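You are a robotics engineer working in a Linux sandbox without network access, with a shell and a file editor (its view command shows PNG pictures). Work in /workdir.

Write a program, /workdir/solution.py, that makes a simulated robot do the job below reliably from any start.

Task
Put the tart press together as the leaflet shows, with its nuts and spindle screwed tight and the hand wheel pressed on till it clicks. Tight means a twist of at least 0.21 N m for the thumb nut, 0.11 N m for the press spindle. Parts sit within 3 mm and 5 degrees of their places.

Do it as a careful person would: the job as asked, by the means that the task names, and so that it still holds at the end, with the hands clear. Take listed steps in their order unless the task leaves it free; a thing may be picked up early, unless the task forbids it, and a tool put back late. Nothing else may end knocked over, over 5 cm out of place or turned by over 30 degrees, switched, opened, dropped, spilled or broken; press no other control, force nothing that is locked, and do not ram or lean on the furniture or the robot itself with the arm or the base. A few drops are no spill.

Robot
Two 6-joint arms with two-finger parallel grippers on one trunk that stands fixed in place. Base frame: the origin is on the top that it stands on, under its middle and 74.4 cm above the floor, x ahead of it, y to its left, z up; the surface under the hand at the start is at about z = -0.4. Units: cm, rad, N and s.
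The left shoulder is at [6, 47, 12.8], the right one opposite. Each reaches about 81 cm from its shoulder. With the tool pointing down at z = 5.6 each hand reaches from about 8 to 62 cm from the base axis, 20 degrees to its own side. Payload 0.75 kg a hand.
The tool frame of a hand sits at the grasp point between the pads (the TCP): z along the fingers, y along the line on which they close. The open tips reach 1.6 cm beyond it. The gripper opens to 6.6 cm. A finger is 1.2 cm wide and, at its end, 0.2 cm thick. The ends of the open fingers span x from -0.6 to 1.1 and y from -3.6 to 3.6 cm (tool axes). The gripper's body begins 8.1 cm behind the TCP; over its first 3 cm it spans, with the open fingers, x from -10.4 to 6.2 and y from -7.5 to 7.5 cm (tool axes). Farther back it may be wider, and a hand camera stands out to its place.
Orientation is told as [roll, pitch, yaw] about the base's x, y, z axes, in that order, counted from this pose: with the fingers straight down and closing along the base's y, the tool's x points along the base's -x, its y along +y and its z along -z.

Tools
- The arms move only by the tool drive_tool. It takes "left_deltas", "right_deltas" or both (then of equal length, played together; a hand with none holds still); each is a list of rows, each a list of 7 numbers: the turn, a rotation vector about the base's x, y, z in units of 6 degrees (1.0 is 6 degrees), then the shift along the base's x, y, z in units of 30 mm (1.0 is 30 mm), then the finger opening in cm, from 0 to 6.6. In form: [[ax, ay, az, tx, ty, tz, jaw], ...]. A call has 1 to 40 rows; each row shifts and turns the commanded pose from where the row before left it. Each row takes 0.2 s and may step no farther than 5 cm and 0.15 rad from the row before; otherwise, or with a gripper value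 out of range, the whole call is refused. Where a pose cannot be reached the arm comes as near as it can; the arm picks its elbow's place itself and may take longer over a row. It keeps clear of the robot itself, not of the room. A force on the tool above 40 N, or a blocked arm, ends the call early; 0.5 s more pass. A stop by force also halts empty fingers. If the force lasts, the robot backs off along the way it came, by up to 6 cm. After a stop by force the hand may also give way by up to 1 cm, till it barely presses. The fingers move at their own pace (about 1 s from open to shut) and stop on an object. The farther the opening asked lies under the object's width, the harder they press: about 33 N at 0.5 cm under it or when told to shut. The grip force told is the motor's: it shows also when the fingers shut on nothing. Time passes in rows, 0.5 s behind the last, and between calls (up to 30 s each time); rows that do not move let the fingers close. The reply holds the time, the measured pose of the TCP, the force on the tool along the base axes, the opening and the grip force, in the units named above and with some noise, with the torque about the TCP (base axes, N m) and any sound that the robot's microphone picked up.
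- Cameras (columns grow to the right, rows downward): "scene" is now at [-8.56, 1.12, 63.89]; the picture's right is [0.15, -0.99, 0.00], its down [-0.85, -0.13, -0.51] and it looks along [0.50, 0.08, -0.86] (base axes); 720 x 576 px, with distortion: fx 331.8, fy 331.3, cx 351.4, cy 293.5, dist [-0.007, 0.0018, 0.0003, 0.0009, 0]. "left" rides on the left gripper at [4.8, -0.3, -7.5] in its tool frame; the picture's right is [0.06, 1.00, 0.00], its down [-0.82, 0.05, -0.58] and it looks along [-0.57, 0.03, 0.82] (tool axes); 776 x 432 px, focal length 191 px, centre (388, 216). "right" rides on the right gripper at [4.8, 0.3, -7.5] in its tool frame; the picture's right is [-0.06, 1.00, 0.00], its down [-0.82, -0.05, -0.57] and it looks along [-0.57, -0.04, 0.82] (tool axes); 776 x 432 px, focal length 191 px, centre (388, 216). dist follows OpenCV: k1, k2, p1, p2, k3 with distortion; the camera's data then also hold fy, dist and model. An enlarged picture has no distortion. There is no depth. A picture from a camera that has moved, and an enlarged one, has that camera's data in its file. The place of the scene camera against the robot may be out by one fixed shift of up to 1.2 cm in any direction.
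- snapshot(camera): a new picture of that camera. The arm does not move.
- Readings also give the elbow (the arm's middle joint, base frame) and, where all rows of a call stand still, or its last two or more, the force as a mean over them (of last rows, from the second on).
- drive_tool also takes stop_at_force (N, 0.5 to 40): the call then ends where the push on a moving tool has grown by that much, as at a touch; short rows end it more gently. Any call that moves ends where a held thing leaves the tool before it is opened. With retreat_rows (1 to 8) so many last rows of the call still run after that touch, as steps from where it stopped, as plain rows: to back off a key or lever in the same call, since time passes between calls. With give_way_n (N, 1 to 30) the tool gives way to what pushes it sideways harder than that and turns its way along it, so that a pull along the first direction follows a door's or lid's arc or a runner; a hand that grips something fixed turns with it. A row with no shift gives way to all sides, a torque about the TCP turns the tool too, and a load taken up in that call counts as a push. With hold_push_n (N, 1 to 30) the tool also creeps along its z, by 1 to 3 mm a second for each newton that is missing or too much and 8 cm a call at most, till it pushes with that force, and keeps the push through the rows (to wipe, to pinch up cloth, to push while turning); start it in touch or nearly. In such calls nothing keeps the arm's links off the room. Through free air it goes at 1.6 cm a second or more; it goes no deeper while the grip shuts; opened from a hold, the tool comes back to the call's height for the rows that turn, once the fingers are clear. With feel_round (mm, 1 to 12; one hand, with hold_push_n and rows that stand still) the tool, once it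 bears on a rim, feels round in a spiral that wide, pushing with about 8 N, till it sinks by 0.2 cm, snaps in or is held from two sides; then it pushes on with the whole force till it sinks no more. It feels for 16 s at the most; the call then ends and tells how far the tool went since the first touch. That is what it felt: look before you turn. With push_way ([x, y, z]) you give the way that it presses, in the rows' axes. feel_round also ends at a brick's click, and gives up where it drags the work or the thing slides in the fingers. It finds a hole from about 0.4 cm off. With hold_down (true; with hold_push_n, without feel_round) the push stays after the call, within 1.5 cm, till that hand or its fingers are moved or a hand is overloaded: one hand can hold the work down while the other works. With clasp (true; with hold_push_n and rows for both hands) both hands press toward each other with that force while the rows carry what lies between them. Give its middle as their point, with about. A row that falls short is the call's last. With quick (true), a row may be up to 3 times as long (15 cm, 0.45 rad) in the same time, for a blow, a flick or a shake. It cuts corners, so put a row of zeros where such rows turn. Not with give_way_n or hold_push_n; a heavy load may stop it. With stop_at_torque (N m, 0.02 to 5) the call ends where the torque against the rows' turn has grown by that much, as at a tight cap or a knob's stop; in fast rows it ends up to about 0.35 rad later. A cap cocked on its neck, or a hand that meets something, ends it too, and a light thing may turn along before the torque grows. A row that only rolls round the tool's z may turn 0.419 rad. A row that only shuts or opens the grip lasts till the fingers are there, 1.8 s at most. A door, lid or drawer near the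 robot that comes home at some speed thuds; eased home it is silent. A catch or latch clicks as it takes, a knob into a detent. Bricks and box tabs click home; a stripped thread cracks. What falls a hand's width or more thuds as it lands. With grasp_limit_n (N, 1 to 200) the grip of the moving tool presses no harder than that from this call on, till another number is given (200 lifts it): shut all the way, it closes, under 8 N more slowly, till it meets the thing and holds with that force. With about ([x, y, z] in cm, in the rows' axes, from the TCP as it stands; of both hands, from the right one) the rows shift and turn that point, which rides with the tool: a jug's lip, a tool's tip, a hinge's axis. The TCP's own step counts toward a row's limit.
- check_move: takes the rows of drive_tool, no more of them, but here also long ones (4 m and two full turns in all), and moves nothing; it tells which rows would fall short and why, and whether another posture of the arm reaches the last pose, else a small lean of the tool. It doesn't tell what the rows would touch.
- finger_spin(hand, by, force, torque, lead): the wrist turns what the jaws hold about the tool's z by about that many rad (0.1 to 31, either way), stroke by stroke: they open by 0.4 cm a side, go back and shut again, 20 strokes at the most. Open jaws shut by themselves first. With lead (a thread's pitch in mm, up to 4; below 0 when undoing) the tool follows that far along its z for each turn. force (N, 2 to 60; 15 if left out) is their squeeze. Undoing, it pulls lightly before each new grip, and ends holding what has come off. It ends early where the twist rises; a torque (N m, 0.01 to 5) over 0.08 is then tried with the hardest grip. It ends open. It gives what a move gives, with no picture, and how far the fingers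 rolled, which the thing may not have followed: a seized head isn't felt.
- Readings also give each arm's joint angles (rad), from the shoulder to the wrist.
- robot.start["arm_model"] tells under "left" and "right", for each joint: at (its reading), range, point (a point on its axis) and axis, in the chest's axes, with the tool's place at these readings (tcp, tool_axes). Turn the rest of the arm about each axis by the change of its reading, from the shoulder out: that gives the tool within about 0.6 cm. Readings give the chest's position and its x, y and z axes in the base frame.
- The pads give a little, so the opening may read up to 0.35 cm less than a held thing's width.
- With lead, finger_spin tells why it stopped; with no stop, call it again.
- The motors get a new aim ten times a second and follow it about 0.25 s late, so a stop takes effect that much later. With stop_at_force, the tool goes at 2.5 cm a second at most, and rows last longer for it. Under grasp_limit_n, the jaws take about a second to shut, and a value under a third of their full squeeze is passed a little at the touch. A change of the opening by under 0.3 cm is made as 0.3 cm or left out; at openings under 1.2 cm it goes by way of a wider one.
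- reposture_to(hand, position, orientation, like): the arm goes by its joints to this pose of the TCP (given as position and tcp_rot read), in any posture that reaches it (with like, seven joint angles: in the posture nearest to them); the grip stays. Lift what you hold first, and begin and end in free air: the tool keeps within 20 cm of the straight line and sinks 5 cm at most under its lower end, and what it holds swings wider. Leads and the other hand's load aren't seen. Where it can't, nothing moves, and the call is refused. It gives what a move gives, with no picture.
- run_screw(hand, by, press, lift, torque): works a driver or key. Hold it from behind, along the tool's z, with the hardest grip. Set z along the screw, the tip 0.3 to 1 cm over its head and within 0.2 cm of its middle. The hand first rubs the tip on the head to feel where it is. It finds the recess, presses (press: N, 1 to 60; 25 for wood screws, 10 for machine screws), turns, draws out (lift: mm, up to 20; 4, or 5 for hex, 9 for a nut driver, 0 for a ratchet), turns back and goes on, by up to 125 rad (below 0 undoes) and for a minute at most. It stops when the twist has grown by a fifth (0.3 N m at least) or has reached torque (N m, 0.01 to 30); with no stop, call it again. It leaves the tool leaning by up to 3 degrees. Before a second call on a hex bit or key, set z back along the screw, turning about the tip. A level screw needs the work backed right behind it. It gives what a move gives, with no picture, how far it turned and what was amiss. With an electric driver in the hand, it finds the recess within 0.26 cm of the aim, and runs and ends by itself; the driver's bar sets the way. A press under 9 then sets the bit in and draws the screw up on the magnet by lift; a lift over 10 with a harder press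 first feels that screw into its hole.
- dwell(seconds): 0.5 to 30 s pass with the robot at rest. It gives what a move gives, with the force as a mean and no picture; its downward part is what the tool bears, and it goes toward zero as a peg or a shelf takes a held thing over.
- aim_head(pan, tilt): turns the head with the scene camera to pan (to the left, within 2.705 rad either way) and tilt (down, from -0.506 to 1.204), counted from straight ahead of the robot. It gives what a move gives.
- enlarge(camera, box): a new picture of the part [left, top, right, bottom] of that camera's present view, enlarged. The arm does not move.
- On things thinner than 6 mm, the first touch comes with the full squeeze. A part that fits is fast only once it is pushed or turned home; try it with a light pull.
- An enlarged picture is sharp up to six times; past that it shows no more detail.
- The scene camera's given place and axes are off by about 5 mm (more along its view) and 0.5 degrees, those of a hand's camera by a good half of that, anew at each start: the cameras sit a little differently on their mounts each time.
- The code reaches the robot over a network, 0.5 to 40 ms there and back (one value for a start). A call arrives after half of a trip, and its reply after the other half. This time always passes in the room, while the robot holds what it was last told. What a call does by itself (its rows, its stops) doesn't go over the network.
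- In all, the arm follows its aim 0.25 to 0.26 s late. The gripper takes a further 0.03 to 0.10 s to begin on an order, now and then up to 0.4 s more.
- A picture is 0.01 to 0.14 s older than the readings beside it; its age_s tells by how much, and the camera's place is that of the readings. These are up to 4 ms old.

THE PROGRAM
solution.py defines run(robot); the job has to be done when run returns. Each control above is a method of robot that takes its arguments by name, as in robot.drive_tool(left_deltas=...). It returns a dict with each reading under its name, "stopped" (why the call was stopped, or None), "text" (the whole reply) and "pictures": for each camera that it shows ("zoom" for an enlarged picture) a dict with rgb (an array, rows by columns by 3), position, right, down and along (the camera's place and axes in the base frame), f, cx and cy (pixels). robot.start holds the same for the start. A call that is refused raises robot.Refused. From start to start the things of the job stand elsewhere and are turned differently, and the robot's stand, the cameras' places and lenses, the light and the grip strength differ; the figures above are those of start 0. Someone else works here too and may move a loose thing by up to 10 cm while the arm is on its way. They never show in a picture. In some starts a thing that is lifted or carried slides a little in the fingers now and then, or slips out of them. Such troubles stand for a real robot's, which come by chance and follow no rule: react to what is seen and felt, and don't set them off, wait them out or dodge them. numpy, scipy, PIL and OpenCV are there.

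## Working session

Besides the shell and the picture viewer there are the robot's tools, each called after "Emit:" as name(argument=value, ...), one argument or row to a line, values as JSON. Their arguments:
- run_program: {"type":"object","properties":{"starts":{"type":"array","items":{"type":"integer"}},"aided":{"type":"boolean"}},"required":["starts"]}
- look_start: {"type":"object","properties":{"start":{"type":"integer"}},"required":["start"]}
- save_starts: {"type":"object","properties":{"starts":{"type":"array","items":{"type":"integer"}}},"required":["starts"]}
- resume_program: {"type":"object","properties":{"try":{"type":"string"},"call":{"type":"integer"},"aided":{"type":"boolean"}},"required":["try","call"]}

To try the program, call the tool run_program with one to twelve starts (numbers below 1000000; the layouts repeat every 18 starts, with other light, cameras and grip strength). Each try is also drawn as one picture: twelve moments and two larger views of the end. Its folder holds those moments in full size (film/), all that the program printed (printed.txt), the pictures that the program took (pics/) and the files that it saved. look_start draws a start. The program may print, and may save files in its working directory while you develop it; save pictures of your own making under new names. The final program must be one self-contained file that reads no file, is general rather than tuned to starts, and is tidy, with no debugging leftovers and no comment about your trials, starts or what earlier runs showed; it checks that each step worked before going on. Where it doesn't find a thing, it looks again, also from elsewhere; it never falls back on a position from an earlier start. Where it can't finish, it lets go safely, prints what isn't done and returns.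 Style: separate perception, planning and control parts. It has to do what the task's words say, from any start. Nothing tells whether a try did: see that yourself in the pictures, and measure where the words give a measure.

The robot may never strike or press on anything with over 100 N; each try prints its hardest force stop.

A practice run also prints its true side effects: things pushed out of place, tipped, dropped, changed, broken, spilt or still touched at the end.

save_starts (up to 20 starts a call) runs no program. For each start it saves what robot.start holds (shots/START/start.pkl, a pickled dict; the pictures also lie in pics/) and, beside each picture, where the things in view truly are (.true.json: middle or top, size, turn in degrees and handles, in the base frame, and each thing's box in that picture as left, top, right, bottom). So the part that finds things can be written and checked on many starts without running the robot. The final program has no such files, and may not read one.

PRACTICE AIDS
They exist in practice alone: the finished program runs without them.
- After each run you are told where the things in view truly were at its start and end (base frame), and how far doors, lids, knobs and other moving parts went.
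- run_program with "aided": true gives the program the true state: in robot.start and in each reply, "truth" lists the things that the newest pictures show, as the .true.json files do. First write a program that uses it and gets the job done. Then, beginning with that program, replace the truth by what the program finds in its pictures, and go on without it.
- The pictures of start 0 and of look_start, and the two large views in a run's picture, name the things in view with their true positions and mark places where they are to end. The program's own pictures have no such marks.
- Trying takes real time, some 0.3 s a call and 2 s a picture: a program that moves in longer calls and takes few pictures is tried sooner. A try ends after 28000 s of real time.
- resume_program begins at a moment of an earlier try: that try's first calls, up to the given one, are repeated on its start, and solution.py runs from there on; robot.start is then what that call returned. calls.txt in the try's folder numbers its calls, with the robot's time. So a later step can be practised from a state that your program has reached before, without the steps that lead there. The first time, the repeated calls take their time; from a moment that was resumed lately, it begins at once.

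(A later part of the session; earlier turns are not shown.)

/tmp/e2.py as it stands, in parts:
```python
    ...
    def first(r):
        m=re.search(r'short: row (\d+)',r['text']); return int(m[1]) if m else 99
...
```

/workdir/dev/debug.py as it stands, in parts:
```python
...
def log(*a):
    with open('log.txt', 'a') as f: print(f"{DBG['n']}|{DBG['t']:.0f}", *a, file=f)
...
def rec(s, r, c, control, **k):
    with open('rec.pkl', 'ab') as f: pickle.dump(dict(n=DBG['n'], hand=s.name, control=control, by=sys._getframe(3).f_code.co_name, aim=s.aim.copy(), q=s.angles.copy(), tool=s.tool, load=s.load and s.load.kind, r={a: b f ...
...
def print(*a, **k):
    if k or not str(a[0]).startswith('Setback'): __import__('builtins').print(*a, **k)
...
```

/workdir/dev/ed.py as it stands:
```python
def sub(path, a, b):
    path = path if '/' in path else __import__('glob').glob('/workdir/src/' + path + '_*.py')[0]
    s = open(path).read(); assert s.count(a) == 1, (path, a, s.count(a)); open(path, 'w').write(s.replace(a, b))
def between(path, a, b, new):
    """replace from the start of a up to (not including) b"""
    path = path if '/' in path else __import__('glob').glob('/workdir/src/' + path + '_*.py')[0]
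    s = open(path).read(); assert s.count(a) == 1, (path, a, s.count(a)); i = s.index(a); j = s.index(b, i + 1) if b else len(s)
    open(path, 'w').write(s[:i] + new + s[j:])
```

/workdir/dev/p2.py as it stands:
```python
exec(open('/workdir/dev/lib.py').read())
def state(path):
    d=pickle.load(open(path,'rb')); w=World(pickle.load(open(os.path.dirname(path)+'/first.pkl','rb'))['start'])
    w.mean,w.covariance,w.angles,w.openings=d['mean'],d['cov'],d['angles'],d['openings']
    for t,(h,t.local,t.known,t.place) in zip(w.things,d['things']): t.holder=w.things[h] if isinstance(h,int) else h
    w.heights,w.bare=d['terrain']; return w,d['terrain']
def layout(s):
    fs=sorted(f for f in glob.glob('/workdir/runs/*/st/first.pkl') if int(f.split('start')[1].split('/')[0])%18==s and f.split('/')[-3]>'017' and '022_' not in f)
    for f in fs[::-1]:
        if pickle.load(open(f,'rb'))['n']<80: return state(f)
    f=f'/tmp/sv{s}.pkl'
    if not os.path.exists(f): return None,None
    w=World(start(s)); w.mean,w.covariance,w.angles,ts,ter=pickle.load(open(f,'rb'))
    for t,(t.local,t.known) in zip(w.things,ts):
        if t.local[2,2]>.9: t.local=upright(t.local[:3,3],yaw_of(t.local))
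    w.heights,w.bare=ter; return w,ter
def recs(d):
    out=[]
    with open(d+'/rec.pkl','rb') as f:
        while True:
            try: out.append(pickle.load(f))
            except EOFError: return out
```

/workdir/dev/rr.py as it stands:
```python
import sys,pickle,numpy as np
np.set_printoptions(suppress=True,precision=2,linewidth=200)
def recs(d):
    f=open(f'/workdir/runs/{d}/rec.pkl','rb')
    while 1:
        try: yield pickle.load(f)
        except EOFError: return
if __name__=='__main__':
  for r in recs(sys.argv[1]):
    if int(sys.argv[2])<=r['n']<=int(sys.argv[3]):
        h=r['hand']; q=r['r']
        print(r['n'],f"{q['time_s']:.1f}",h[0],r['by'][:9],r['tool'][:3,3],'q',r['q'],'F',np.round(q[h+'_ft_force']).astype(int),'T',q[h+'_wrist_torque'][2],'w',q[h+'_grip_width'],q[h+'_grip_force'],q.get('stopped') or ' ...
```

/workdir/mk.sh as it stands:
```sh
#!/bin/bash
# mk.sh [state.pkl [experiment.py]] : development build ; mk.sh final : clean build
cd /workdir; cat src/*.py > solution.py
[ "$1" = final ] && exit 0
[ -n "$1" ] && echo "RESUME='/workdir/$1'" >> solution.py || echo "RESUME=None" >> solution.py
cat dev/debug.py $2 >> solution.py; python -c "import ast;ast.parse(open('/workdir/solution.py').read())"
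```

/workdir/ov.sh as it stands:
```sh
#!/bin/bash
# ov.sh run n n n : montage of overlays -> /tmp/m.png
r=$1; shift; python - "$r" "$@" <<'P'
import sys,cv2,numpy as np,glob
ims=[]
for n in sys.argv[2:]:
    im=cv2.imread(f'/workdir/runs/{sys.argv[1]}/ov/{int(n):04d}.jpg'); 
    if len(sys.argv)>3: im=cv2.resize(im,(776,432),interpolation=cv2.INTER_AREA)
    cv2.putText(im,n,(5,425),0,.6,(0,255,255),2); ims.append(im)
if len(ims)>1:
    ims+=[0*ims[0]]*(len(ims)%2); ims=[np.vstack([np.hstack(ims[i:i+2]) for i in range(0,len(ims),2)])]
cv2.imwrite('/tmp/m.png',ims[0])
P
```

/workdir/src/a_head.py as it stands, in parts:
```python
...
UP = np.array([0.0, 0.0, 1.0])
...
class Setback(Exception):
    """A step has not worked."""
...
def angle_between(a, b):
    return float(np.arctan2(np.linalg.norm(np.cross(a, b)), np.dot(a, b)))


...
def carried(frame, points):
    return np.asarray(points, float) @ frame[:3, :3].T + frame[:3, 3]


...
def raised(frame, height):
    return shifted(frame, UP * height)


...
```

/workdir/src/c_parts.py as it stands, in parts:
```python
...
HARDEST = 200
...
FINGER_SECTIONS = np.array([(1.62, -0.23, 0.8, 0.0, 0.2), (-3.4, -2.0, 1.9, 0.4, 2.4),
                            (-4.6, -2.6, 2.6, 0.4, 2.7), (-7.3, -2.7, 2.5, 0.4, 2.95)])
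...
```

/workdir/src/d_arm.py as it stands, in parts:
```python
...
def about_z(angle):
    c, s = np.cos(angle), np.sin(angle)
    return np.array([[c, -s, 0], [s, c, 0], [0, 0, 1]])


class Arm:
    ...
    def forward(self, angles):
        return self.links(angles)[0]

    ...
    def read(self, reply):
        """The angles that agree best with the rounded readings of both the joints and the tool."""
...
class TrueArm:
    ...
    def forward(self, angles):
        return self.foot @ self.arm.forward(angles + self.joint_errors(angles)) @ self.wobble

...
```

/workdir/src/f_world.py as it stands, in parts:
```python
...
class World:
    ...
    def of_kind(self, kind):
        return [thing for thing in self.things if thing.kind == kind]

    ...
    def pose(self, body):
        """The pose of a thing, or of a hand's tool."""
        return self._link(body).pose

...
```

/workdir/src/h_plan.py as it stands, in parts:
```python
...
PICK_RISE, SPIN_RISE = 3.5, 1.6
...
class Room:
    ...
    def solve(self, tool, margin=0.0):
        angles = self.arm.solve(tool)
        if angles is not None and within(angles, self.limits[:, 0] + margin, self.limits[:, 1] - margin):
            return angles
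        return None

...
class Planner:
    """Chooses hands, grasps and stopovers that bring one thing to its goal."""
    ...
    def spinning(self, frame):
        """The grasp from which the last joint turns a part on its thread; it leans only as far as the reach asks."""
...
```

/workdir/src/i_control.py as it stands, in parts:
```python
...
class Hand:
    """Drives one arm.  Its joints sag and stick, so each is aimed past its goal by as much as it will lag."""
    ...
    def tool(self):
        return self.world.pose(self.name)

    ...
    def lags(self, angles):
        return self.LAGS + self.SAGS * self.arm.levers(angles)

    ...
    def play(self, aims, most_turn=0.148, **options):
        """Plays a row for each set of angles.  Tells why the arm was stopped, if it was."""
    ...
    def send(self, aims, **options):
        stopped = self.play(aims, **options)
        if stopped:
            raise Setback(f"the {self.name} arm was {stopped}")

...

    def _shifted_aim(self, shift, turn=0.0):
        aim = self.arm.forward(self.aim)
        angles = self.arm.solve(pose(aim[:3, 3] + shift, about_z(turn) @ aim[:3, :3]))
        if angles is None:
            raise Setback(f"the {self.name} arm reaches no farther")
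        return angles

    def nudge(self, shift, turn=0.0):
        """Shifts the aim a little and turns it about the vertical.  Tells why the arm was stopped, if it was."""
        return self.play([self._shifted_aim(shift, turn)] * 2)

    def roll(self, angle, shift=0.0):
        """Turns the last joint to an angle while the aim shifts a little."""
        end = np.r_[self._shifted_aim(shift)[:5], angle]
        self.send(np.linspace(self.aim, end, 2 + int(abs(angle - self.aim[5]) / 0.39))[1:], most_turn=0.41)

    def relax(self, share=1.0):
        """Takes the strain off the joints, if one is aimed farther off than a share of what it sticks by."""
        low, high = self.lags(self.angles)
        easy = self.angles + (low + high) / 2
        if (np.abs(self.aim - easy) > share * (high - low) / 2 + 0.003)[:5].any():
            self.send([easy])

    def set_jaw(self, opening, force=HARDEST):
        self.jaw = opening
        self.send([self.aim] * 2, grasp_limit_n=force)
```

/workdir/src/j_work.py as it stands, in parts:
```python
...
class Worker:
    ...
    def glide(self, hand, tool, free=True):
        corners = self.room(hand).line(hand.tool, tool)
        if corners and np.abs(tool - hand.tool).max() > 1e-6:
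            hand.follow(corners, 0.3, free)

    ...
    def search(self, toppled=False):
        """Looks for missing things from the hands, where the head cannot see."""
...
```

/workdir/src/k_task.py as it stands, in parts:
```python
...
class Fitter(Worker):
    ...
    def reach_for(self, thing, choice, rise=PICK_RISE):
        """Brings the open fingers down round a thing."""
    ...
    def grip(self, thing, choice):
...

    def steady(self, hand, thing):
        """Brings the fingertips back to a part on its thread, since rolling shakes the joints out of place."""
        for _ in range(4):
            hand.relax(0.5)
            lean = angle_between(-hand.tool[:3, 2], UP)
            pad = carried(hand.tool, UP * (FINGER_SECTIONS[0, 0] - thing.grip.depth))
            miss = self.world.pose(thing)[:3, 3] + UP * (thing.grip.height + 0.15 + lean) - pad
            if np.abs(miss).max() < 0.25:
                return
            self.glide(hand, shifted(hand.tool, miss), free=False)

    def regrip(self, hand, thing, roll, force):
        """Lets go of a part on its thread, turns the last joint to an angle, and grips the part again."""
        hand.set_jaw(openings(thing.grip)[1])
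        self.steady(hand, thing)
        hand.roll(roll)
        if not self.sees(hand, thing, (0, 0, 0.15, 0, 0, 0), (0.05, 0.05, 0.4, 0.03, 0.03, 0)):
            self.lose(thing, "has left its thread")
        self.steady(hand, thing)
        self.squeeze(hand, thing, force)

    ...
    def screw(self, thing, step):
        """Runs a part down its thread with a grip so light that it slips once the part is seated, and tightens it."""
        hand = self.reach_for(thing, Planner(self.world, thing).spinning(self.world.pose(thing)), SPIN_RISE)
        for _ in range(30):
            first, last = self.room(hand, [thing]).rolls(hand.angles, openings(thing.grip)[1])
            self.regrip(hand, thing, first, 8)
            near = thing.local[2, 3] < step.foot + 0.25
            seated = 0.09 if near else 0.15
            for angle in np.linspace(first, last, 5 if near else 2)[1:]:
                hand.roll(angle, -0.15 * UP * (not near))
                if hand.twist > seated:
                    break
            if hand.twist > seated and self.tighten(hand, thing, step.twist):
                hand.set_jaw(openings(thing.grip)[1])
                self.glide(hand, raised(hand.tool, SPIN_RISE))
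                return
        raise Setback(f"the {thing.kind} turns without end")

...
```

```bash
cd /workdir && cat > dev/sc.py <<'EOF'
# screwing statistics: python dev/sc.py RUNGLOB
exec(open('/workdir/dev/p2.py').read())
import re
for d in sorted(sum([glob.glob('/workdir/runs/'+a+'*') for a in sys.argv[1:]],[])):
    if not os.path.exists(d+'/rec.pkl'): continue
    L=open(d+'/log.txt').read().split('\n'); R={r['n']:r for r in recs(d)}; a=None; o=[]
    for l in L:
        m=re.match(r'(\d+)\|\d+ put (nut|spindle) on base',l)
        if m: a=int(m[1]); k=m[2]; st=0; looks=0; fl=0
        if a and 'steady' in l: st+=int(l.split()[-1])
        if a and 'look' in l: looks+=1
        if a and 'tighten False' in l: fl+=1
        if a and ('tighten True' in l or 'SETBACK' in l):
            b=int(l.split('|')[0]); rs=[R[n] for n in range(a+7,b+1) if n in R]; a=None
            if not rs: continue
            le=[np.degrees(angle_between(-r['tool'][:3,2],UP)) for r in rs]; q3=[r['q'][2] for r in rs]
            sh=np.array([6,47 if rs[0]['hand']=='left' else -47])
            o.append(f"{k[:3]}{rs[0]['hand'][0]} r{np.linalg.norm(rs[0]['tool'][:2,3]-sh):.0f} le{le[0]:.0f}/{le[-1]:.0f} q{q3[0]:.2f}/{min(q3):.2f} n{looks-1} st{st}"+' F'*fl+(' BAD' if 'SETB' in l else ''))
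    if o: print(d.split('/')[-1][4:],' | '.join(o))
EOF
python dev/sc.py 032 037; python - <<'EOF'
exec(open('/workdir/dev/p2.py').read())
w,_=state('/workdir/runs/037_start53/st/791.pkl'); a=w.arms['left']; print(a.kink,a.upper,a.fore,a.tool,a.shoulder)
h=Hand.__new__(Hand); h.arm=a
for r in recs('/workdir/runs/037_start53'):
    if 824<=r['n']<=877 and r['n'] not in range(840,868):
        lo,hi=h.lags(r['q']); eq=a.forward(r['aim']-(lo+hi)/2)[:3,3]-a.forward(r['q'])[:3,3]; e=eq@about_z(r['q'][0])
        print(r['n'],f"{r['tool'][2,3]:.2f}",r['q'][[1,2,4,5]],np.round((r['aim']-r['q'])[[1,2,4]]*1e3),e,r['r']['left_grip_width'])
print(lo*1e3,hi*1e3)
EOF
```

```text
start20 nutl r41 le0/4 q1.47/1.43 n10 st25 F | nutl r29 le0/0 q1.96/1.96 n9 st2 | spil r34 le0/0 q1.73/1.73 n9 st2
start25 nutl r54 le2/2 q0.73/0.73 n9 st19 | nutl r48 le0/1 q1.15/1.13 n10 st11 F
start28 nutr r53 le2/3 q0.73/0.72 n9 st13 | nutl r47 le0/0 q1.22/1.22 n9 st4 | spil r53 le3/5 q0.73/0.72 n9 st33
start34 nutl r54 le3/3 q0.72/0.69 n9 st32 | nutl r39 le0/1 q1.61/1.61 n9 st6 | spil r46 le0/0 q1.21/1.21 n11 st0 F
start36 nutl r54 le5/7 q0.74/0.74 n9 st7 | nutl r42 le0/0 q1.48/1.48 n9 st0 | spil r47 le0/1 q1.11/1.11 n9 st0
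start37 nutr r51 le0/2 q0.86/0.86 n10 st26 F | nutl r45 le0/0 q1.27/1.27 n9 st2 | spil r53 le3/5 q0.74/0.71 n10 st70 F
start39 nutr r49 le0/1 q1.05/1.05 n9 st7 | nutl r43 le0/1 q1.41/1.41 n9 st6 | spil r49 le0/1 q0.98/0.98 n9 st3
start40 nutl r39 le0/1 q1.60/1.60 n9 st2 | nutl r33 le0/0 q1.83/1.83 n9 st2 | spil r35 le0/0 q1.72/1.72 n9 st0
start41 nutr r52 le0/1 q0.81/0.81 n10 st31 F | nutl r43 le0/1 q1.39/1.39 n9 st2 | spil r51 le0/2 q0.78/0.75 n10 st44
start43 nutl r54 le3/4 q0.73/0.73 n3 st2 BAD
start45 nutr r52 le0/2 q0.77/0.76 n9 st23 | nutl r47 le0/1 q1.18/1.17 n9 st7 | spil r54 le5/7 q0.72/0.72 n9 st17
start47 nutr r51 le0/2 q0.90/0.87 n10 st14 F | nutl r49 le0/5 q1.05/0.88 n4 st42 BAD | spil r56 le10/10 q0.73/0.67 n9 st80
start48 nutr r56 le10/9 q0.71/0.71 n9 st5 | nutl r41 le0/0 q1.49/1.49 n9 st0 | spil r49 le0/0 q1.02/1.02 n9 st0
start53 nutl r53 le0/3 q0.74/0.47 n9 st43 F BAD
0.19629405101885067 30.58673078313535 30.00531452926298 19.98164157420506 [ 6.  47.  12.8]
824 18.77 [ 0.66  0.74  1.71 -0.03] [-41.  -5.  -4.] [-0.03 -0.05  0.77] 4.18
825 18.37 [ 0.66  0.76  1.69 -0.03] [-42.  -8.  -0.] [-0.07 -0.1   0.88] 4.18
826 18.37 [ 0.66  0.76  1.69 -0.03] [-42.  -8.  -0.] [-0.07 -0.1   0.88] 4.18
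827 18.23 [ 0.66  0.76  1.69 -0.03] [-27.  -9.   3.] [-0.03  0.01  0.14] 4.18
828 18.43 [ 0.66  0.75  1.7  -0.03] [ -5. -21.   6.] [ 0.18 -0.15 -0.7 ] 4.18
829 18.12 [ 0.66  0.76  1.69 -0.03] [-27. -15.   5.] [ 0.02 -0.02  0.31] 4.18
830 18.58 [ 0.67  0.74  1.71 -0.03] [ -3. -19.   6.] [ 0.16 -0.14 -0.85] 4.18
831 18.50 [ 0.67  0.74  1.71 -0.03] [-28.  -6.   0.] [-0.03 -0.01  0.08] 4.18
832 18.38 [ 0.67  0.74  1.71 -2.59] [-27. -10.  -2.] [ 0.08 -0.02  0.18] 4.18
834 18.45 [ 0.67  0.74  1.71 -2.6 ] [-27.  -8.  -5.] [ 0.1  -0.06  0.1 ] 2.92
835 18.37 [0.66 0.75 1.7  2.59] [-25. -10.  -1.] [0.08 0.02 0.04] 2.92
836 18.35 [0.66 0.75 1.7  2.59] [-23. -13.   1.] [0.09 0.02 0.06] 4.21
837 18.21 [0.66 0.76 1.7  2.59] [-28.  -8.  -0.] [0.02 0.02 0.14] 4.21
838 18.59 [0.67 0.74 1.71 2.59] [  3. -28.  11.] [ 0.23  0.07 -0.89] 4.21
839 18.54 [0.67 0.73 1.72 2.59] [-30.  -1.  -7.] [ 0.04 -0.    0.05] 4.21
868 18.15 [ 0.71  0.67  1.77 -2.6 ] [-27. -11.   1.] [ 0.04 -0.03  0.17] 4.21
870 18.32 [ 0.71  0.67  1.78 -2.6 ] [-27.  -4.  -4.] [ 0.03  0.   -0.02] 2.88
871 18.40 [0.71 0.67 1.77 2.58] [-26.   1.  -4.] [-0.02  0.14 -0.23] 2.88
872 18.40 [0.71 0.67 1.77 2.59] [-26.   1.  -5.] [-0.01  0.1  -0.23] 4.18
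873 17.85 [ 0.71  0.69  1.76 -2.6 ] [-26. -17.   4.] [ 0.08 -0.07  0.32] 4.18
875 17.49 [ 0.71  0.7   1.76 -2.6 ] [-29. -14.   3.] [0.04 0.02 0.34] 4.18
876 18.21 [ 0.72  0.65  1.8  -2.61] [ -1. -18.   3.] [ 0.2  -0.23 -1.02] 4.18
877 17.60 [ 0.73  0.67  1.79 -2.61] [-29. -23.   8.] [ 0.07 -0.    0.62] 4.18
[ -2.   -48.28 -11.5   -1.28  -5.85  -2.  ] [ 2.   -6.49  2.5   1.52  2.15  2.  ]
```

```bash
cd /workdir && cat > /tmp/t.py <<'EOF'
exec(open('/workdir/dev/p2.py').read())
import re
rows=[]
for d in sorted(glob.glob('/workdir/runs/037*')+glob.glob('/workdir/runs/032*')):
    L=open(d+'/log.txt').read().split('\n'); R={r['n']:r for r in recs(d)}; a=None
    if not os.path.exists(d+'/st/first.pkl'): continue
    w,_=state(d+'/st/first.pkl')
    for l in L:
        m=re.match(r'(\d+)\|\d+ put (nut|spindle) on base \[\S+ \S+ (\S+)',l)
        if m: a=int(m[1]); k=m[2]; zs=[float(m[3])]
        m=a and re.search(r'look.* (nut|spindle) \S+ \[\S+ \S+ (\S+)',l)
        if m: zs.append(zs[-1]+float(m[2]))
        if a and ('tighten True' in l or 'SETBACK' in l):
            b=int(l.split('|')[0]); rs=[R[n] for n in range(a+7,b+1) if n in R]; a=None
            h=Hand.__new__(Hand); h.arm=w.arms[rs[0]['hand']]
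            fr=[(p,r) for p,r in zip(rs,rs[1:]) if r['q'][5]-p['q'][5]<-2]
            lag=np.array([(r['aim']-r['q']-h.lags(r['q']).mean(0))[[1,2,4]]*1e3 for p,r in fr]); dz=np.array([r['tool'][2,3]-p['tool'][2,3] for p,r in fr])*10
            rows.append((rs[0]['q'][2],f"{d[-2:]} {k[:3]} q{rs[0]['q'][2]:.2f} z {zs[2]:.1f} "+' '.join(f'{-x:.1f}' for x in np.diff(zs[2:6]))+f" end {zs[-1]:.1f} lag {np.round(lag.mean(0))} +-{np.round(lag.std(0)[1])} dz {dz.mean():.1f}+-{dz.std():.1f}"))
for r in sorted(rows): print(r[1])
EOF
python /tmp/t.py
```

```text
48 nut q0.71 z 164.2 0.5 0.9 1.1 end 156.4 lag [ 1. -2.  2.] +-2.0 dz -0.6+-1.1
34 nut q0.72 z 165.1 1.4 1.3 0.6 end 155.0 lag [ 1.  3. -3.] +-4.0 dz 1.0+-1.4
45 spi q0.72 z 138.9 1.0 1.5 1.5 end 128.5 lag [ 1.  2. -2.] +-7.0 dz -0.4+-0.9
47 spi q0.73 z 138.4 1.3 1.4 1.5 end 128.0 lag [ 0. 12. -9.] +-6.0 dz 2.4+-2.4
28 spi q0.73 z 138.4 1.3 1.6 1.4 end 128.1 lag [-0.  6. -4.] +-4.0 dz 1.8+-1.1
28 nut q0.73 z 164.2 0.7 0.9 1.1 end 156.3 lag [ 1. -2. -0.] +-7.0 dz 0.3+-1.4
25 nut q0.73 z 163.9 1.0 1.0 1.1 end 156.5 lag [-0. -1.  3.] +-4.0 dz -0.8+-1.4
43 nut q0.73 z 163.8 -0.6 -0.4 end 164.8 lag [ 0. -4.  3.] +-0.0 dz -1.0+-0.1
37 spi q0.74 z 138.0 1.5 1.4 1.3 end 127.8 lag [-3.  7. -7.] +-4.0 dz 1.6+-1.4
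53 nut q0.74 z 164.1 0.8 1.4 1.4 end 156.5 lag [-0. -6.  2.] +-9.0 dz -2.2+-3.5
36 nut q0.74 z 163.6 1.3 0.9 1.0 end 157.0 lag [ 3. -2.  3.] +-5.0 dz -0.2+-1.9
45 nut q0.77 z 164.0 0.5 1.0 1.2 end 156.0 lag [-0.  3. -4.] +-3.0 dz 0.4+-0.9
41 spi q0.78 z 138.3 1.3 1.2 1.3 end 127.8 lag [-1.  6. -4.] +-3.0 dz 0.9+-1.0
41 nut q0.81 z 164.0 0.9 0.9 1.2 end 156.0 lag [ 0.  4. -4.] +-3.0 dz 1.1+-0.5
37 nut q0.86 z 164.2 0.7 1.1 0.9 end 156.6 lag [ 1.  3. -4.] +-4.0 dz 0.6+-1.0
47 nut q0.90 z 164.2 1.0 1.0 0.8 end 156.7 lag [-0. -2.  2.] +-3.0 dz -1.5+-1.1
39 spi q0.98 z 138.3 1.6 1.5 1.4 end 128.3 lag [-1.  2. -1.] +-2.0 dz -0.2+-0.3
48 spi q1.02 z 138.7 1.6 1.7 1.5 end 128.0 lag [ 0.  1. -1.] +-2.0 dz -0.4+-0.4
47 nut q1.05 z 164.7 1.1 0.8 1.4 end 161.4 lag [ -4.  12. -12.] +-2.0 dz 1.8+-2.0
39 nut q1.05 z 162.9 -0.2 0.9 1.0 end 156.3 lag [0. 1. 1.] +-2.0 dz 0.0+-1.1
36 spi q1.11 z 138.0 1.5 1.3 1.4 end 128.0 lag [-2.  0.  1.] +-1.0 dz -0.0+-0.6
25 nut q1.15 z 164.2 0.9 1.1 1.5 end 157.4 lag [0. 0. 2.] +-3.0 dz -0.3+-1.3
45 nut q1.18 z 164.1 1.0 1.2 0.9 end 156.9 lag [-0. -1.  1.] +-2.0 dz -0.5+-1.0
34 spi q1.21 z 138.1 1.6 1.6 1.3 end 127.6 lag [ 1.  1. -0.] +-1.0 dz -0.3+-0.4
28 nut q1.22 z 164.3 1.1 1.0 1.1 end 156.7 lag [ 0. -0. -0.] +-2.0 dz -0.2+-0.7
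37 nut q1.27 z 163.7 1.0 1.1 1.3 end 156.7 lag [ 1. -0. -2.] +-1.0 dz -0.2+-0.6
41 nut q1.39 z 163.7 1.0 1.1 0.9 end 156.4 lag [ 0.  2. -1.] +-2.0 dz -0.0+-0.1
39 nut q1.41 z 164.4 1.6 1.1 0.9 end 156.6 lag [1. 1. 1.] +-1.0 dz 0.0+-0.2
20 nut q1.47 z 164.9 1.3 1.2 1.1 end 156.3 lag [ 0.  2. -4.] +-2.0 dz 0.6+-0.5
36 nut q1.48 z 163.4 1.2 1.2 1.0 end 156.5 lag [ 1.  1. -1.] +-1.0 dz -0.2+-0.2
48 nut q1.49 z 164.2 1.1 0.9 1.1 end 156.6 lag [ 2.  1. -1.] +-2.0 dz -0.2+-0.3
40 nut q1.60 z 163.4 1.2 1.1 0.9 end 156.5 lag [ 2.  3. -1.] +-2.0 dz 0.1+-0.2
34 nut q1.61 z 164.1 1.8 1.2 1.0 end 155.8 lag [ 1.  2. -2.] +-2.0 dz -0.2+-0.4
40 spi q1.72 z 138.5 1.3 1.6 1.4 end 128.6 lag [2. 2. 2.] +-1.0 dz 0.0+-0.2
20 spi q1.73 z 139.2 1.4 1.5 1.3 end 128.4 lag [ 1.  4. -2.] +-2.0 dz -0.1+-0.1
40 nut q1.83 z 164.0 0.9 1.1 1.1 end 156.0 lag [ 1.  1. -2.] +-1.0 dz 0.0+-0.2
20 nut q1.96 z 165.0 1.0 0.9 1.2 end 157.4 lag [-0.  2. -3.] +-2.0 dz -0.2+-0.3
```

```bash
cd /workdir && awk -F'|' '$1>=967 && $1<=1034' runs/037_start53/log.txt | cut -c1-150; ./ov.sh 037_start53 958 971 994 1020
```

```text
967|1218 ! drive_tool {} stopped in row 4 (left hand): the held thing left the tool; the commanded pose is now the measured one {} 
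967|1218 SETBACK the left arm was stopped in row 4 (left hand): the held thing left the tool; the commanded pose is now the measured one
969|1221 STEP recovered
971|1228   look tool [-0.1 0.7 0.3 0.0 0.0 0.1] base 0.13 [-0.0 0.1 -0.0] nut 0.71 [-4.0 4.8 -0.2 0.1 0.1 -0.0]
975|1232   desc 4 to 0.00 got -0.02 [1.0 -0.2 -0.0 -0.0 0.2] [12.2 -22.4 6.0]
979|1236   look tool [0.1 -2.0 0.4 -0.0 -0.0 -0.1] base 0.54 [-0.0 0.0 -0.0] nut 0.91 [-0.1 0.9 1.1 0.1 -0.0 0.0]
986|1244   steady 3
988|1245   look tool [-0.3 0.7 0.2 0.1 0.1 -0.0] base 0.27 [-0.0 0.0 0.0] nut 0.92 [0.2 0.2 -3.8 -0.1 0.0 0.0]
992|1249 tighten True 10 0.34 [-99.2 7.1 153.8 -0.1 -0.6 -19.2] lean 0 [-1.1 0.6 0.8 0.0 1.7 -0.5]
994|1251 SETBACK the nut doesn't sit in its place
995|1253 STEP recovered
997|1260   look tool [0.9 -1.3 -0.5 -0.0 -0.1 0.2] base 0.53 [-0.1 0.1 -0.0] nut 0.93 [1.0 1.9 0.2 0.1 -0.0 0.0]
997|1260 take nut left cost 2.2 [318.3 14.9 173.5 11.2 -1.8 -9.8] [-1.1 0.5 1.1 0.2 1.4 2.2]
999|1263   look tool [0.8 -0.7 -0.0 -0.0 -0.0 0.2] base 0.39 [-0.1 0.0 0.0] nut 0.92 [-0.1 0.0 0.0 -0.0 0.1 -0.0]
1005|1270   desc 6 to 0.00 got -0.02 [0.6 -0.3 0.4 -0.0 0.0] [7.6 -17.9 4.7]
1007|1272   took 2.88 18.3
1008|1274 ! drive_tool {} stopped in row 6 (left hand): the held thing left the tool; the commanded pose is now the measured one {} 
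1008|1274 SETBACK the left arm was stopped in row 6 (left hand): the held thing left the tool; the commanded pose is now the measured one
1009|1276 FORGET nut [321.6 12.0 180.0 1.5 -1.0 63.3]
1011|1279 STEP recovered
1018|1283 detect scene missing ['nut'] new
1018|1283 detect scene missing ['nut'] new
1018|1283 RUMMAGED nut [-98.2 9.1 156.5 0.0 0.1 -82.3]
1020|1296   look tool [-0.5 -3.6 0.3 0.0 -0.2 -0.7] base 0.61 [-0.0 0.1 -0.0] nut 0.91 [4.3 0.5 -0.5 3.2 0.4 -1.9]
1020|1296 take nut left cost 2.3 [326.5 17.4 175.7 -1.1 -8.8 -94.1] [-1.0 0.5 1.1 -0.1 1.4 -2.5]
1022|1300   look tool [-0.2 -2.5 0.3 -0.1 -0.1 -0.4] base 0.67 [-0.0 0.0 -0.0] nut 0.92 [1.2 0.2 0.0 0.8 0.9 -0.3]
1028|1306   desc 6 to 0.00 got -0.12 [0.1 0.1 0.1 0.1 0.2] [10.2 -16.5 4.2]
1030|1308   took 2.84 19.5
1031|1310 ! drive_tool {} stopped in row 6 (left hand): the held thing left the tool; the commanded pose is now the measured one {} 
1031|1310 SETBACK the left arm was stopped in row 6 (left hand): the held thing left the tool; the commanded pose is now the measured one
1032|1313 FORGET nut [327.5 12.9 179.6 1.5 -4.9 -2.1][ WARN:0@0.016] global loadsave.cpp:275 findDecoder imread_('/workdir/runs/037_start53/ov/0994.jpg'): can't open/read file: check file path/integrity
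Traceback (most recent call last):
  File "<stdin>", line 5, in <module>
cv2.error: OpenCV(4.12.0) /io/opencv/modules/imgproc/src/resize.cpp:4208: error: (-215:Assertion failed) !ssize.empty() in function 'resize'
```

```bash
cd /workdir && for s in 36 37 39 40 41 43 45 47 48 50; do grep -h "look tool" runs/037_start$s/log.txt | sed -E "s/^([0-9]+)\|.* base ([0-9.]+) .*/$s \1 \2/"; done > /tmp/b.txt; awk '{printf "%.1f\n", int($3*10)/10}' /tmp/b.txt | sort | uniq -c | tr '\n' ' '; awk '$3>0 && $3<0.7 {printf "%s:%s:%s ", $1,$2,$3}' /tmp/b.txt; cd dev; python rr.py 037_start53 961 968 | cut -c1-112;  awk -F'|' '$1>=925 && $1<=990' ../runs/037_start47/log.txt | cut -c1-130
```

```text
    301 0.0       1 0.5      11 0.6      94 0.7     800 0.8     294 0.9 36:451:0.68 36:460:0.62 39:643:0.65 39:946:0.67 39:955:0.66 40:621:0.67 41:574:0.67 43:301:0.66 43:1304:0.50 45:992:0.69 48:409:0.65 48:418:0.65 961 1208.8 l send [33.22  1.4  17.86] q [-1.05  0.75  0.62  0.02  1.81 -2.62] F [ 2 -5  0] T -0.06 w 4.21 0.0  
962 1209.5 l send [33.2   1.41 17.61] q [-1.05  0.75  0.63  0.02  1.81 -2.62] F [  6 -12   3] T -0.03 w 4.21 0.1
963 1211.2 l send [33.16  1.46 17.97] q [-1.05  0.74  0.62  0.02  1.82 -2.62] F [ 2 -3  0] T 0.03 w 2.92 6.7  
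964 1212.5 l send [33.35  1.35 17.9 ] q [-1.04  0.74  0.64  0.03  1.8  -1.32] F [ 14 -23  10] T 0.09 w 2.92 6.9 
965 1213.9 l send [33.12  1.33 18.08] q [-1.05  0.74  0.63  0.02  1.81 -0.01] F [ 12 -21  12] T 0.05 w 2.92 5.9 
966 1215.4 l send [33.54  1.65 18.57] q [-1.04  0.74  0.61  0.03  1.83  1.29] F [-2  7 -1] T 0.06 w 2.81 8.1  
967 1218.0 l send [34.34  1.58 18.63] q [-1.03  0.75  0.6   0.04  1.81  2.58] F [-3  6 -2] T -0.03 w 0.72 0.2 st
968 1219.3 l send [34.41  1.49 18.69] q [-1.03  0.74  0.59  0.04  1.8   2.58] F [-9 16 -8] T -0.05 w 2.02 0.1  
927|1221   steady 8
934|1230   steady 3
936|1234   look tool [0.2 -0.4 0.1 -0.0 0.0 0.2] base 0.93 [-0.0 -0.1 0.0] nut 0.92 [-0.0 -0.0 -1.1 -0.1 0.3 -0.0]
939|1236   steady 3
950|1249   steady 7
952|1253   look tool [0.1 -0.1 0.3 -0.1 0.1 0.2] base 0.93 [-0.0 -0.1 0.0] nut 0.91 [-0.0 -0.0 -0.8 -0.1 0.1 -0.0]
957|1257   steady 5
969|1271   steady 8
971|1275   look tool [0.4 -0.2 0.1 -0.0 0.0 0.0] base 0.92 [0.0 -0.0 0.0] nut 0.91 [-0.1 -0.0 -1.4 0.0 0.2 0.0]
979|1282   steady 8
981|1285 SETBACK the nut was missed by the fingers
984|1288 STEP recovered
986|1294   look tool [-0.2 0.0 -0.6 0.0 0.2 0.0] base 0.90 [0.1 0.1 -0.0] nut 0.92 [-0.1 0.2 0.0 -0.0 -0.0 -0.0]
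```

```bash
cd /workdir && cat > dev/tw.py <<'EOF'
exec(open('/workdir/dev/p2.py').read())
import re
for d in sorted(sum([glob.glob('/workdir/runs/'+a+'*') for a in sys.argv[1:]],[])):
    L=open(d+'/log.txt').read().split('\n'); R={r['n']:r for r in recs(d)}; a=None
    for l in L:
        m=re.match(r'(\d+)\|\d+ put (nut|spindle) on base',l)
        if m: a=int(m[1]); k=m[2]
        if a and ('tighten True' in l or 'SETBACK' in l):
            b=int(l.split('|')[0]); rs=[R[n] for n in range(a+7,b+1) if n in R]; a=None; h=rs[0]['hand']
            st=[(r['r'][h+'_grip_force'],r['r'][h+'_wrist_torque'][2],r['q'][5]) for p,r in zip(rs,rs[1:]) if r['aim'][5]-p['aim'][5]>0.008 and r['r'][h+'_grip_force']>2]
            li=[s for s in st if s[0]<22]; ha=[s for s in st if s[0]>22]
            print(d[-2:],k[:3],f"q{rs[0]['q'][2]:.1f} F{np.mean([s[0] for s in li]):.1f}",*[int(round(s[1]*100)) for s in li[-11:]],'|',len(ha),*[int(round(s[1]*100)) for s in ha[-5:]])
EOF
python dev/tw.py 037
```

```text
36 nut q0.7 F7.0 3 6 5 5 5 3 6 3 1 1 21 | 9 27 31 31 32 37
36 nut q1.5 F6.6 6 3 3 4 4 4 5 6 2 3 20 | 4 27 31 31 35
36 spi q1.1 F7.9 8 7 6 -1 5 4 5 7 2 2 12 | 12 17 16 18 16 20
37 nut q0.9 F7.6 5 2 4 5 9 3 12 0 6 14 | 38 21 21 24 29 35
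37 nut q1.3 F8.2 6 3 4 7 5 2 4 2 6 5 14 | 15 22 23 32 31 37
37 spi q0.7 F6.6 5 6 0 7 4 8 5 8 8 10 20 | 49 5 9 5 17 20
39 nut q1.0 F7.6 7 5 6 6 4 4 6 6 0 9 12 | 6 15 22 26 28 38
39 nut q1.4 F6.8 4 -1 5 8 9 -1 4 9 8 3 15 | 6 24 27 32 29 36
39 spi q1.0 F7.6 7 6 7 2 4 6 8 5 8 12 | 2 12 25
40 nut q1.6 F7.8 2 3 8 4 4 5 8 9 5 1 19 | 2 25 38
40 nut q1.8 F7.6 4 9 7 12 9 7 2 4 2 6 16 | 8 18 21 29 33 39
40 spi q1.7 F8.7 3 0 -2 -2 1 1 2 11 | 24 10 12 15 16 20
41 nut q0.8 F7.7 4 5 8 9 4 4 4 5 11 8 10 | 45 26 29 30 30 36
41 nut q1.4 F7.0 5 3 7 3 5 5 6 4 6 6 11 | 13 29 31 31 31 34
41 spi q0.8 F7.9 8 3 0 4 6 3 1 6 7 8 29 | 2 13 25
43 nut q0.7 F8.7 4 | 0
45 nut q0.8 F6.6 6 6 4 8 -1 8 6 4 4 3 16 | 4 25 29 30 34
45 nut q1.2 F6.3 3 3 9 7 3 5 5 6 8 6 10 | 8 29 31 32 32 40
45 spi q0.7 F6.7 3 7 3 5 7 4 3 4 8 16 | 2 15 21
47 nut q0.9 F7.1 3 3 2 8 6 9 9 3 14 3 22 | 46 15 23 30 32 36
47 nut q1.0 F6.0 4 9 4 | 0
47 spi q0.7 F6.4 0 1 3 6 5 9 3 5 10 | 4 6 19 18 21
48 nut q0.7 F6.7 1 2 -1 6 2 1 6 5 2 6 13 | 9 26 28 30 32 35
48 nut q1.5 F7.9 5 8 6 7 6 3 3 8 3 3 14 | 3 22 29 35
48 spi q1.0 F8.8 2 6 4 7 4 2 7 6 17 | 3 17 16 21
53 nut q0.7 F6.4 4 5 3 8 2 4 5 11 9 5 6 | 42 8 10 11 4 5
```

```bash
cd /workdir; grep -l -i -E "crack" runs/*/log.txt runs/*/printed.txt 2>/dev/null; cat > /tmp/t.py <<'EOF'
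exec(open('/workdir/dev/p2.py').read())
for d in sorted(glob.glob('/workdir/runs/*')):
    if not os.path.exists(d+'/rec.pkl'): continue
    try: rs=recs(d); m=[(round(r['r'][r['hand']+'_wrist_torque'][2],2),round(r['tool'][2,3],1),r['r'][r['hand']+'_grip_width']) for r in rs if 2.6<r['r'][r['hand']+'_grip_width']<3 and 16.5<r['tool'][2,3]<21 and not r['load']]
    except Exception as e: continue
    for sel in ([x for x in m if x[2]>2.81],[x for x in m if x[2]<=2.81]):
        if sel and max(sel)[0]>(.41 if sel[0][2]>2.81 else .27): print(d[-11:],max(sel),end='; ')
EOF
python /tmp/t.py
```

```text
/023_start4 (0.45, np.float64(17.6), 2.77); 030_start29 (0.34, np.float64(18.1), 2.8); 032_start20 (0.34, np.float64(18.2), 2.81); 032_start25 (0.34, np.float64(17.8), 2.81); 032_start34 (0.4, np.float64(17.8), 2.8); 037_start37 (0.37, np.float64(17.9), 2.81); 037_start39 (0.38, np.float64(18.1), 2.81); 037_start40 (0.39, np.float64(18.0), 2.8); 037_start41 (0.36, np.float64(17.9), 2.81); 037_start53 (0.34, np.float64(17.7), 2.81); 
```

```bash
cd /workdir && cat > /tmp/e.py <<'EOF'
exec(open('/workdir/dev/ed.py').read())
between('i','    def _shifted_aim(','    def relax(','''    def nudge(self, shift, turn=0.0):
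        """Shifts the aim a little and turns it about the vertical.  Tells why the arm was stopped, if it was."""
        aim = self.arm.forward(self.aim)
        angles = self.arm.solve(pose(aim[:3, 3] + shift, about_z(turn) @ aim[:3, :3]))
        if angles is None:
            raise Setback(f"the {self.name} arm reaches no farther")
        return self.play([angles] * 2)

    def roll(self, angle):
        """Turns the last joint to an angle.  With open fingers, that shakes the other joints toward their true aim."""
        start, end = self.angles, np.r_[self.aim[:5], angle]
        self.send(np.linspace(self.aim, end, 2 + int(abs(angle - self.aim[5]) / 0.39))[1:], most_turn=0.41)
        if self.jaw:
            self.aim[:5] += (self.angles - start)[:5]

''')
between('k','    def steady(','    def regrip(','''    def steady(self, hand, thing):
        """Brings the fingertips back to a part on its thread, since rolling shakes the joints out of place."""
        for i in range(10):
            lean = angle_between(-hand.tool[:3, 2], UP)
            pad = carried(hand.tool, UP * (FINGER_SECTIONS[0, 0] - thing.grip.depth))
            miss = self.world.pose(thing)[:3, 3] + UP * (thing.grip.height + 0.15 + lean) - pad
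            if np.abs(miss).max() < (0.17 if i else 0.25):
                break
            hand.nudge(np.clip(miss * (0.5, 0.5, 0.8), -0.25, 0.25))
        hand.relax(0.5)

''')
sub('k','''            seated = 0.09 if near else 0.15
            for angle in np.linspace(first, last, 5 if near else 2)[1:]:
                hand.roll(angle, -0.15 * UP * (not near))
''','''            seated = 0.09 if near else 0.15
            if thing.local[2, 3] > step.foot + step.gap - 0.2:
                hand.nudge(-0.35 * UP)
            for angle in np.linspace(first, last, 5 if near else 2)[1:]:
                hand.roll(angle)
''')
EOF
python /tmp/e.py; cat > dev/x_strip.py <<'EOF'
def experiment(s):
    w=s.world
    for t in (w.of_kind('spindle')[0],w.of_kind('nut')[0]):
        h=s.reach_for(t,Planner(w,t).spinning(w.pose(t)),SPIN_RISE)
        s.regrip(h,t,-0.5,HARDEST); o=[]
        for d,n in ((-0.015,16),(0.03,45)):
            for i in range(n):
                h.roll(h.aim[5]+d); o.append(f"{h.twist*100:.0f}@{h.angles[5]*100:.0f}"+('!' if h.reply.get('heard') else ''))
            log(t.kind,*o); o=[]
        h.relax(0); h.set_jaw(4.2); s.glide(h,raised(h.tool,4))
EOF
grep STEP runs/037_start40/log.txt | tail -3; grep STEP runs/037_start39/log.txt | tail -3
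```

```text
862|1110 STEP spindle 0
1002|1291 STEP wheel 0
1036|1329 STEP
944|1248 STEP spindle 0
1075|1432 STEP wheel 0
1111|1482 STEP
```

```bash
cd /workdir && ./mk.sh runs/037_start40/st/1002.pkl dev/x_strip.py
```

```text
(no output)
```

Emit:
resume_program(
  try="037_start40",
  call=1002,
)

```text
start 40: the program ran to its end; ended at 1410 s after 154 calls; force stops 0; side effects: none; picture: runs/038_start40/film.png
truly, at the start (base frame, cm): tart press base middle [38.3, 36.7, 7.9], turned -88.0 degrees; centring peg middle [19.9, 37.3, 0.4], turned 23.0 degrees; cup die middle [49.0, 13.7, 0.9], turned -90.0 degrees; fluted tart tin middle [21.1, 10.7, 0.6], turned -9.0 degrees; pillar spring middle [34.4, 19.8, 3.0], turned 44.0 degrees; guide bush middle [34.9, 6.9, 0.7], turned -171.0 degrees; shell punch middle [61.2, 1.4, 2.3], turned -24.0 degrees; centring peg middle [48.4, 30.7, 0.4], turned -4.0 degrees; cup die middle [36.3, -7.3, 0.9], turned 159.0 degrees; fluted tart tin middle [47.8, -7.2, 0.6], turned -168.0 degrees; pillar spring middle [10.8, 19.0, 3.0], turned -27.0 degrees; guide bush middle [19.9, 29.7, 0.7], turned -7.0 degrees; shell punch middle [49.7, 4.5, 2.3], turned 147.0 degrees; punch plate middle [20.9, 73.9, 0.2], turned 54.0 degrees; pressure bar middle [44.5, 57.8, 0.2], turned -69.0 degrees; press bridge middle [35.5, 65.2, 0.8], turned -90.0 degrees
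truly, at the end (base frame, cm): tart press base middle [38.3, 36.7, 7.9], turned -88.0 degrees; cup die middle [38.5, 33.0, 3.7], turned 98.0 degrees; fluted tart tin middle [38.4, 33.0, 4.6], turned 5.0 degrees; pillar spring middle [38.6, 27.1, 5.2], turned 70.0 degrees; guide bush middle [37.9, 46.4, 9.9], turned -128.0 degrees; shell punch middle [38.2, 40.4, 9.2], turned -108.0 degrees; centring peg middle [38.5, 33.0, 2.6], turned 87.0 degrees; cup die middle [38.1, 40.4, 3.7], turned -55.0 degrees; fluted tart tin middle [38.2, 40.4, 4.6], turned -16.0 degrees; pillar spring middle [37.8, 46.4, 5.2], turned 119.0 degrees; guide bush middle [38.7, 27.0, 9.9], turned 4.0 degrees; shell punch middle [38.5, 33.0, 9.2], turned 171.0 degrees; punch plate middle [38.3, 36.8, 9.3], turned -88.0 degrees; pressure bar middle [38.3, 36.7, 11.5], turned -88.0 degrees; press bridge middle [38.3, 36.8, 14.8], turned 92.0 degrees; thumb nut middle [38.7, 27.0, 16.0], turned -75.0 degrees
```

```bash
cd /workdir; grep -v look runs/038_*/log.txt | cut -c1-500
```

```text
1010|1299   desc 6 to 0.00 got 0.06 [-0.3 -0.4 0.2 0.5 -0.0] [7.5 -1.8 4.7]
1031|1314 spindle -12@-50 -11@-52 -9@-53 -11@-55 -8@-56 -2@-58 -4@-59 -2@-61 -3@-63 -4@-64 -2@-65 -4@-67 -2@-68 -7@-70 -6@-71 -1@-73
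1076|1347 spindle 3@-71 6@-68 1@-64 6@-62 6@-59 10@-57 10@-54 11@-50 9@-48 9@-45 14@-42 16@-39 15@-36 22@-33 19@-30 22@-27 21@-24 23@-21 25@-18 23@-15 31@-13 44@-11 39@-7 33@-4 34@-1 27@3 29@6 29@9 19@12 23@15 25@17 32@20 40@22 42@26 46@29 31@32 38@35 30@39 39@41 27@44 21@48 21@51 27@54 30@57 33@59
1087|1358   desc 6 to 0.00 got 0.00 [0.3 0.2 0.3 0.1 0.3] [8.9 -6.4 4.6]
1108|1374 nut -27@-49 -29@-51 -28@-52 -30@-54 -20@-56 -9@-57 -11@-59 -11@-61 -19@-62 -18@-63 -24@-64 -26@-66 -26@-67 -27@-68 -34@-70 -34@-71
1153|1406 nut 11@-72 35@-70 40@-68 43@-64 46@-62 48@-59 50@-56 53@-53 59@-51 54@-48 53@-44 61@-41 56@-38 54@-36 57@-32 36@-28 42@-25 31@-21 36@-19 39@-16 46@-14 61@-11 68@-9 68@-6 57@-2 18@3 22@6 28@9 45@10 57@13 45@16 46@20 38@23 45@26 39@29 44@32 40@35 47@38 50@40 37@43 40@47 51@49 57@52 37@57 46@59
1156|1410 END real 2860 cpu 5 MB 127
```

```bash
cd /workdir && python - <<'EOF'
import cv2
im=cv2.imread('runs/037_start43/ov/0932.jpg'); cv2.imwrite('/tmp/m.png',im[0:620,350:1350])
EOF
```

```text
(no output)
```

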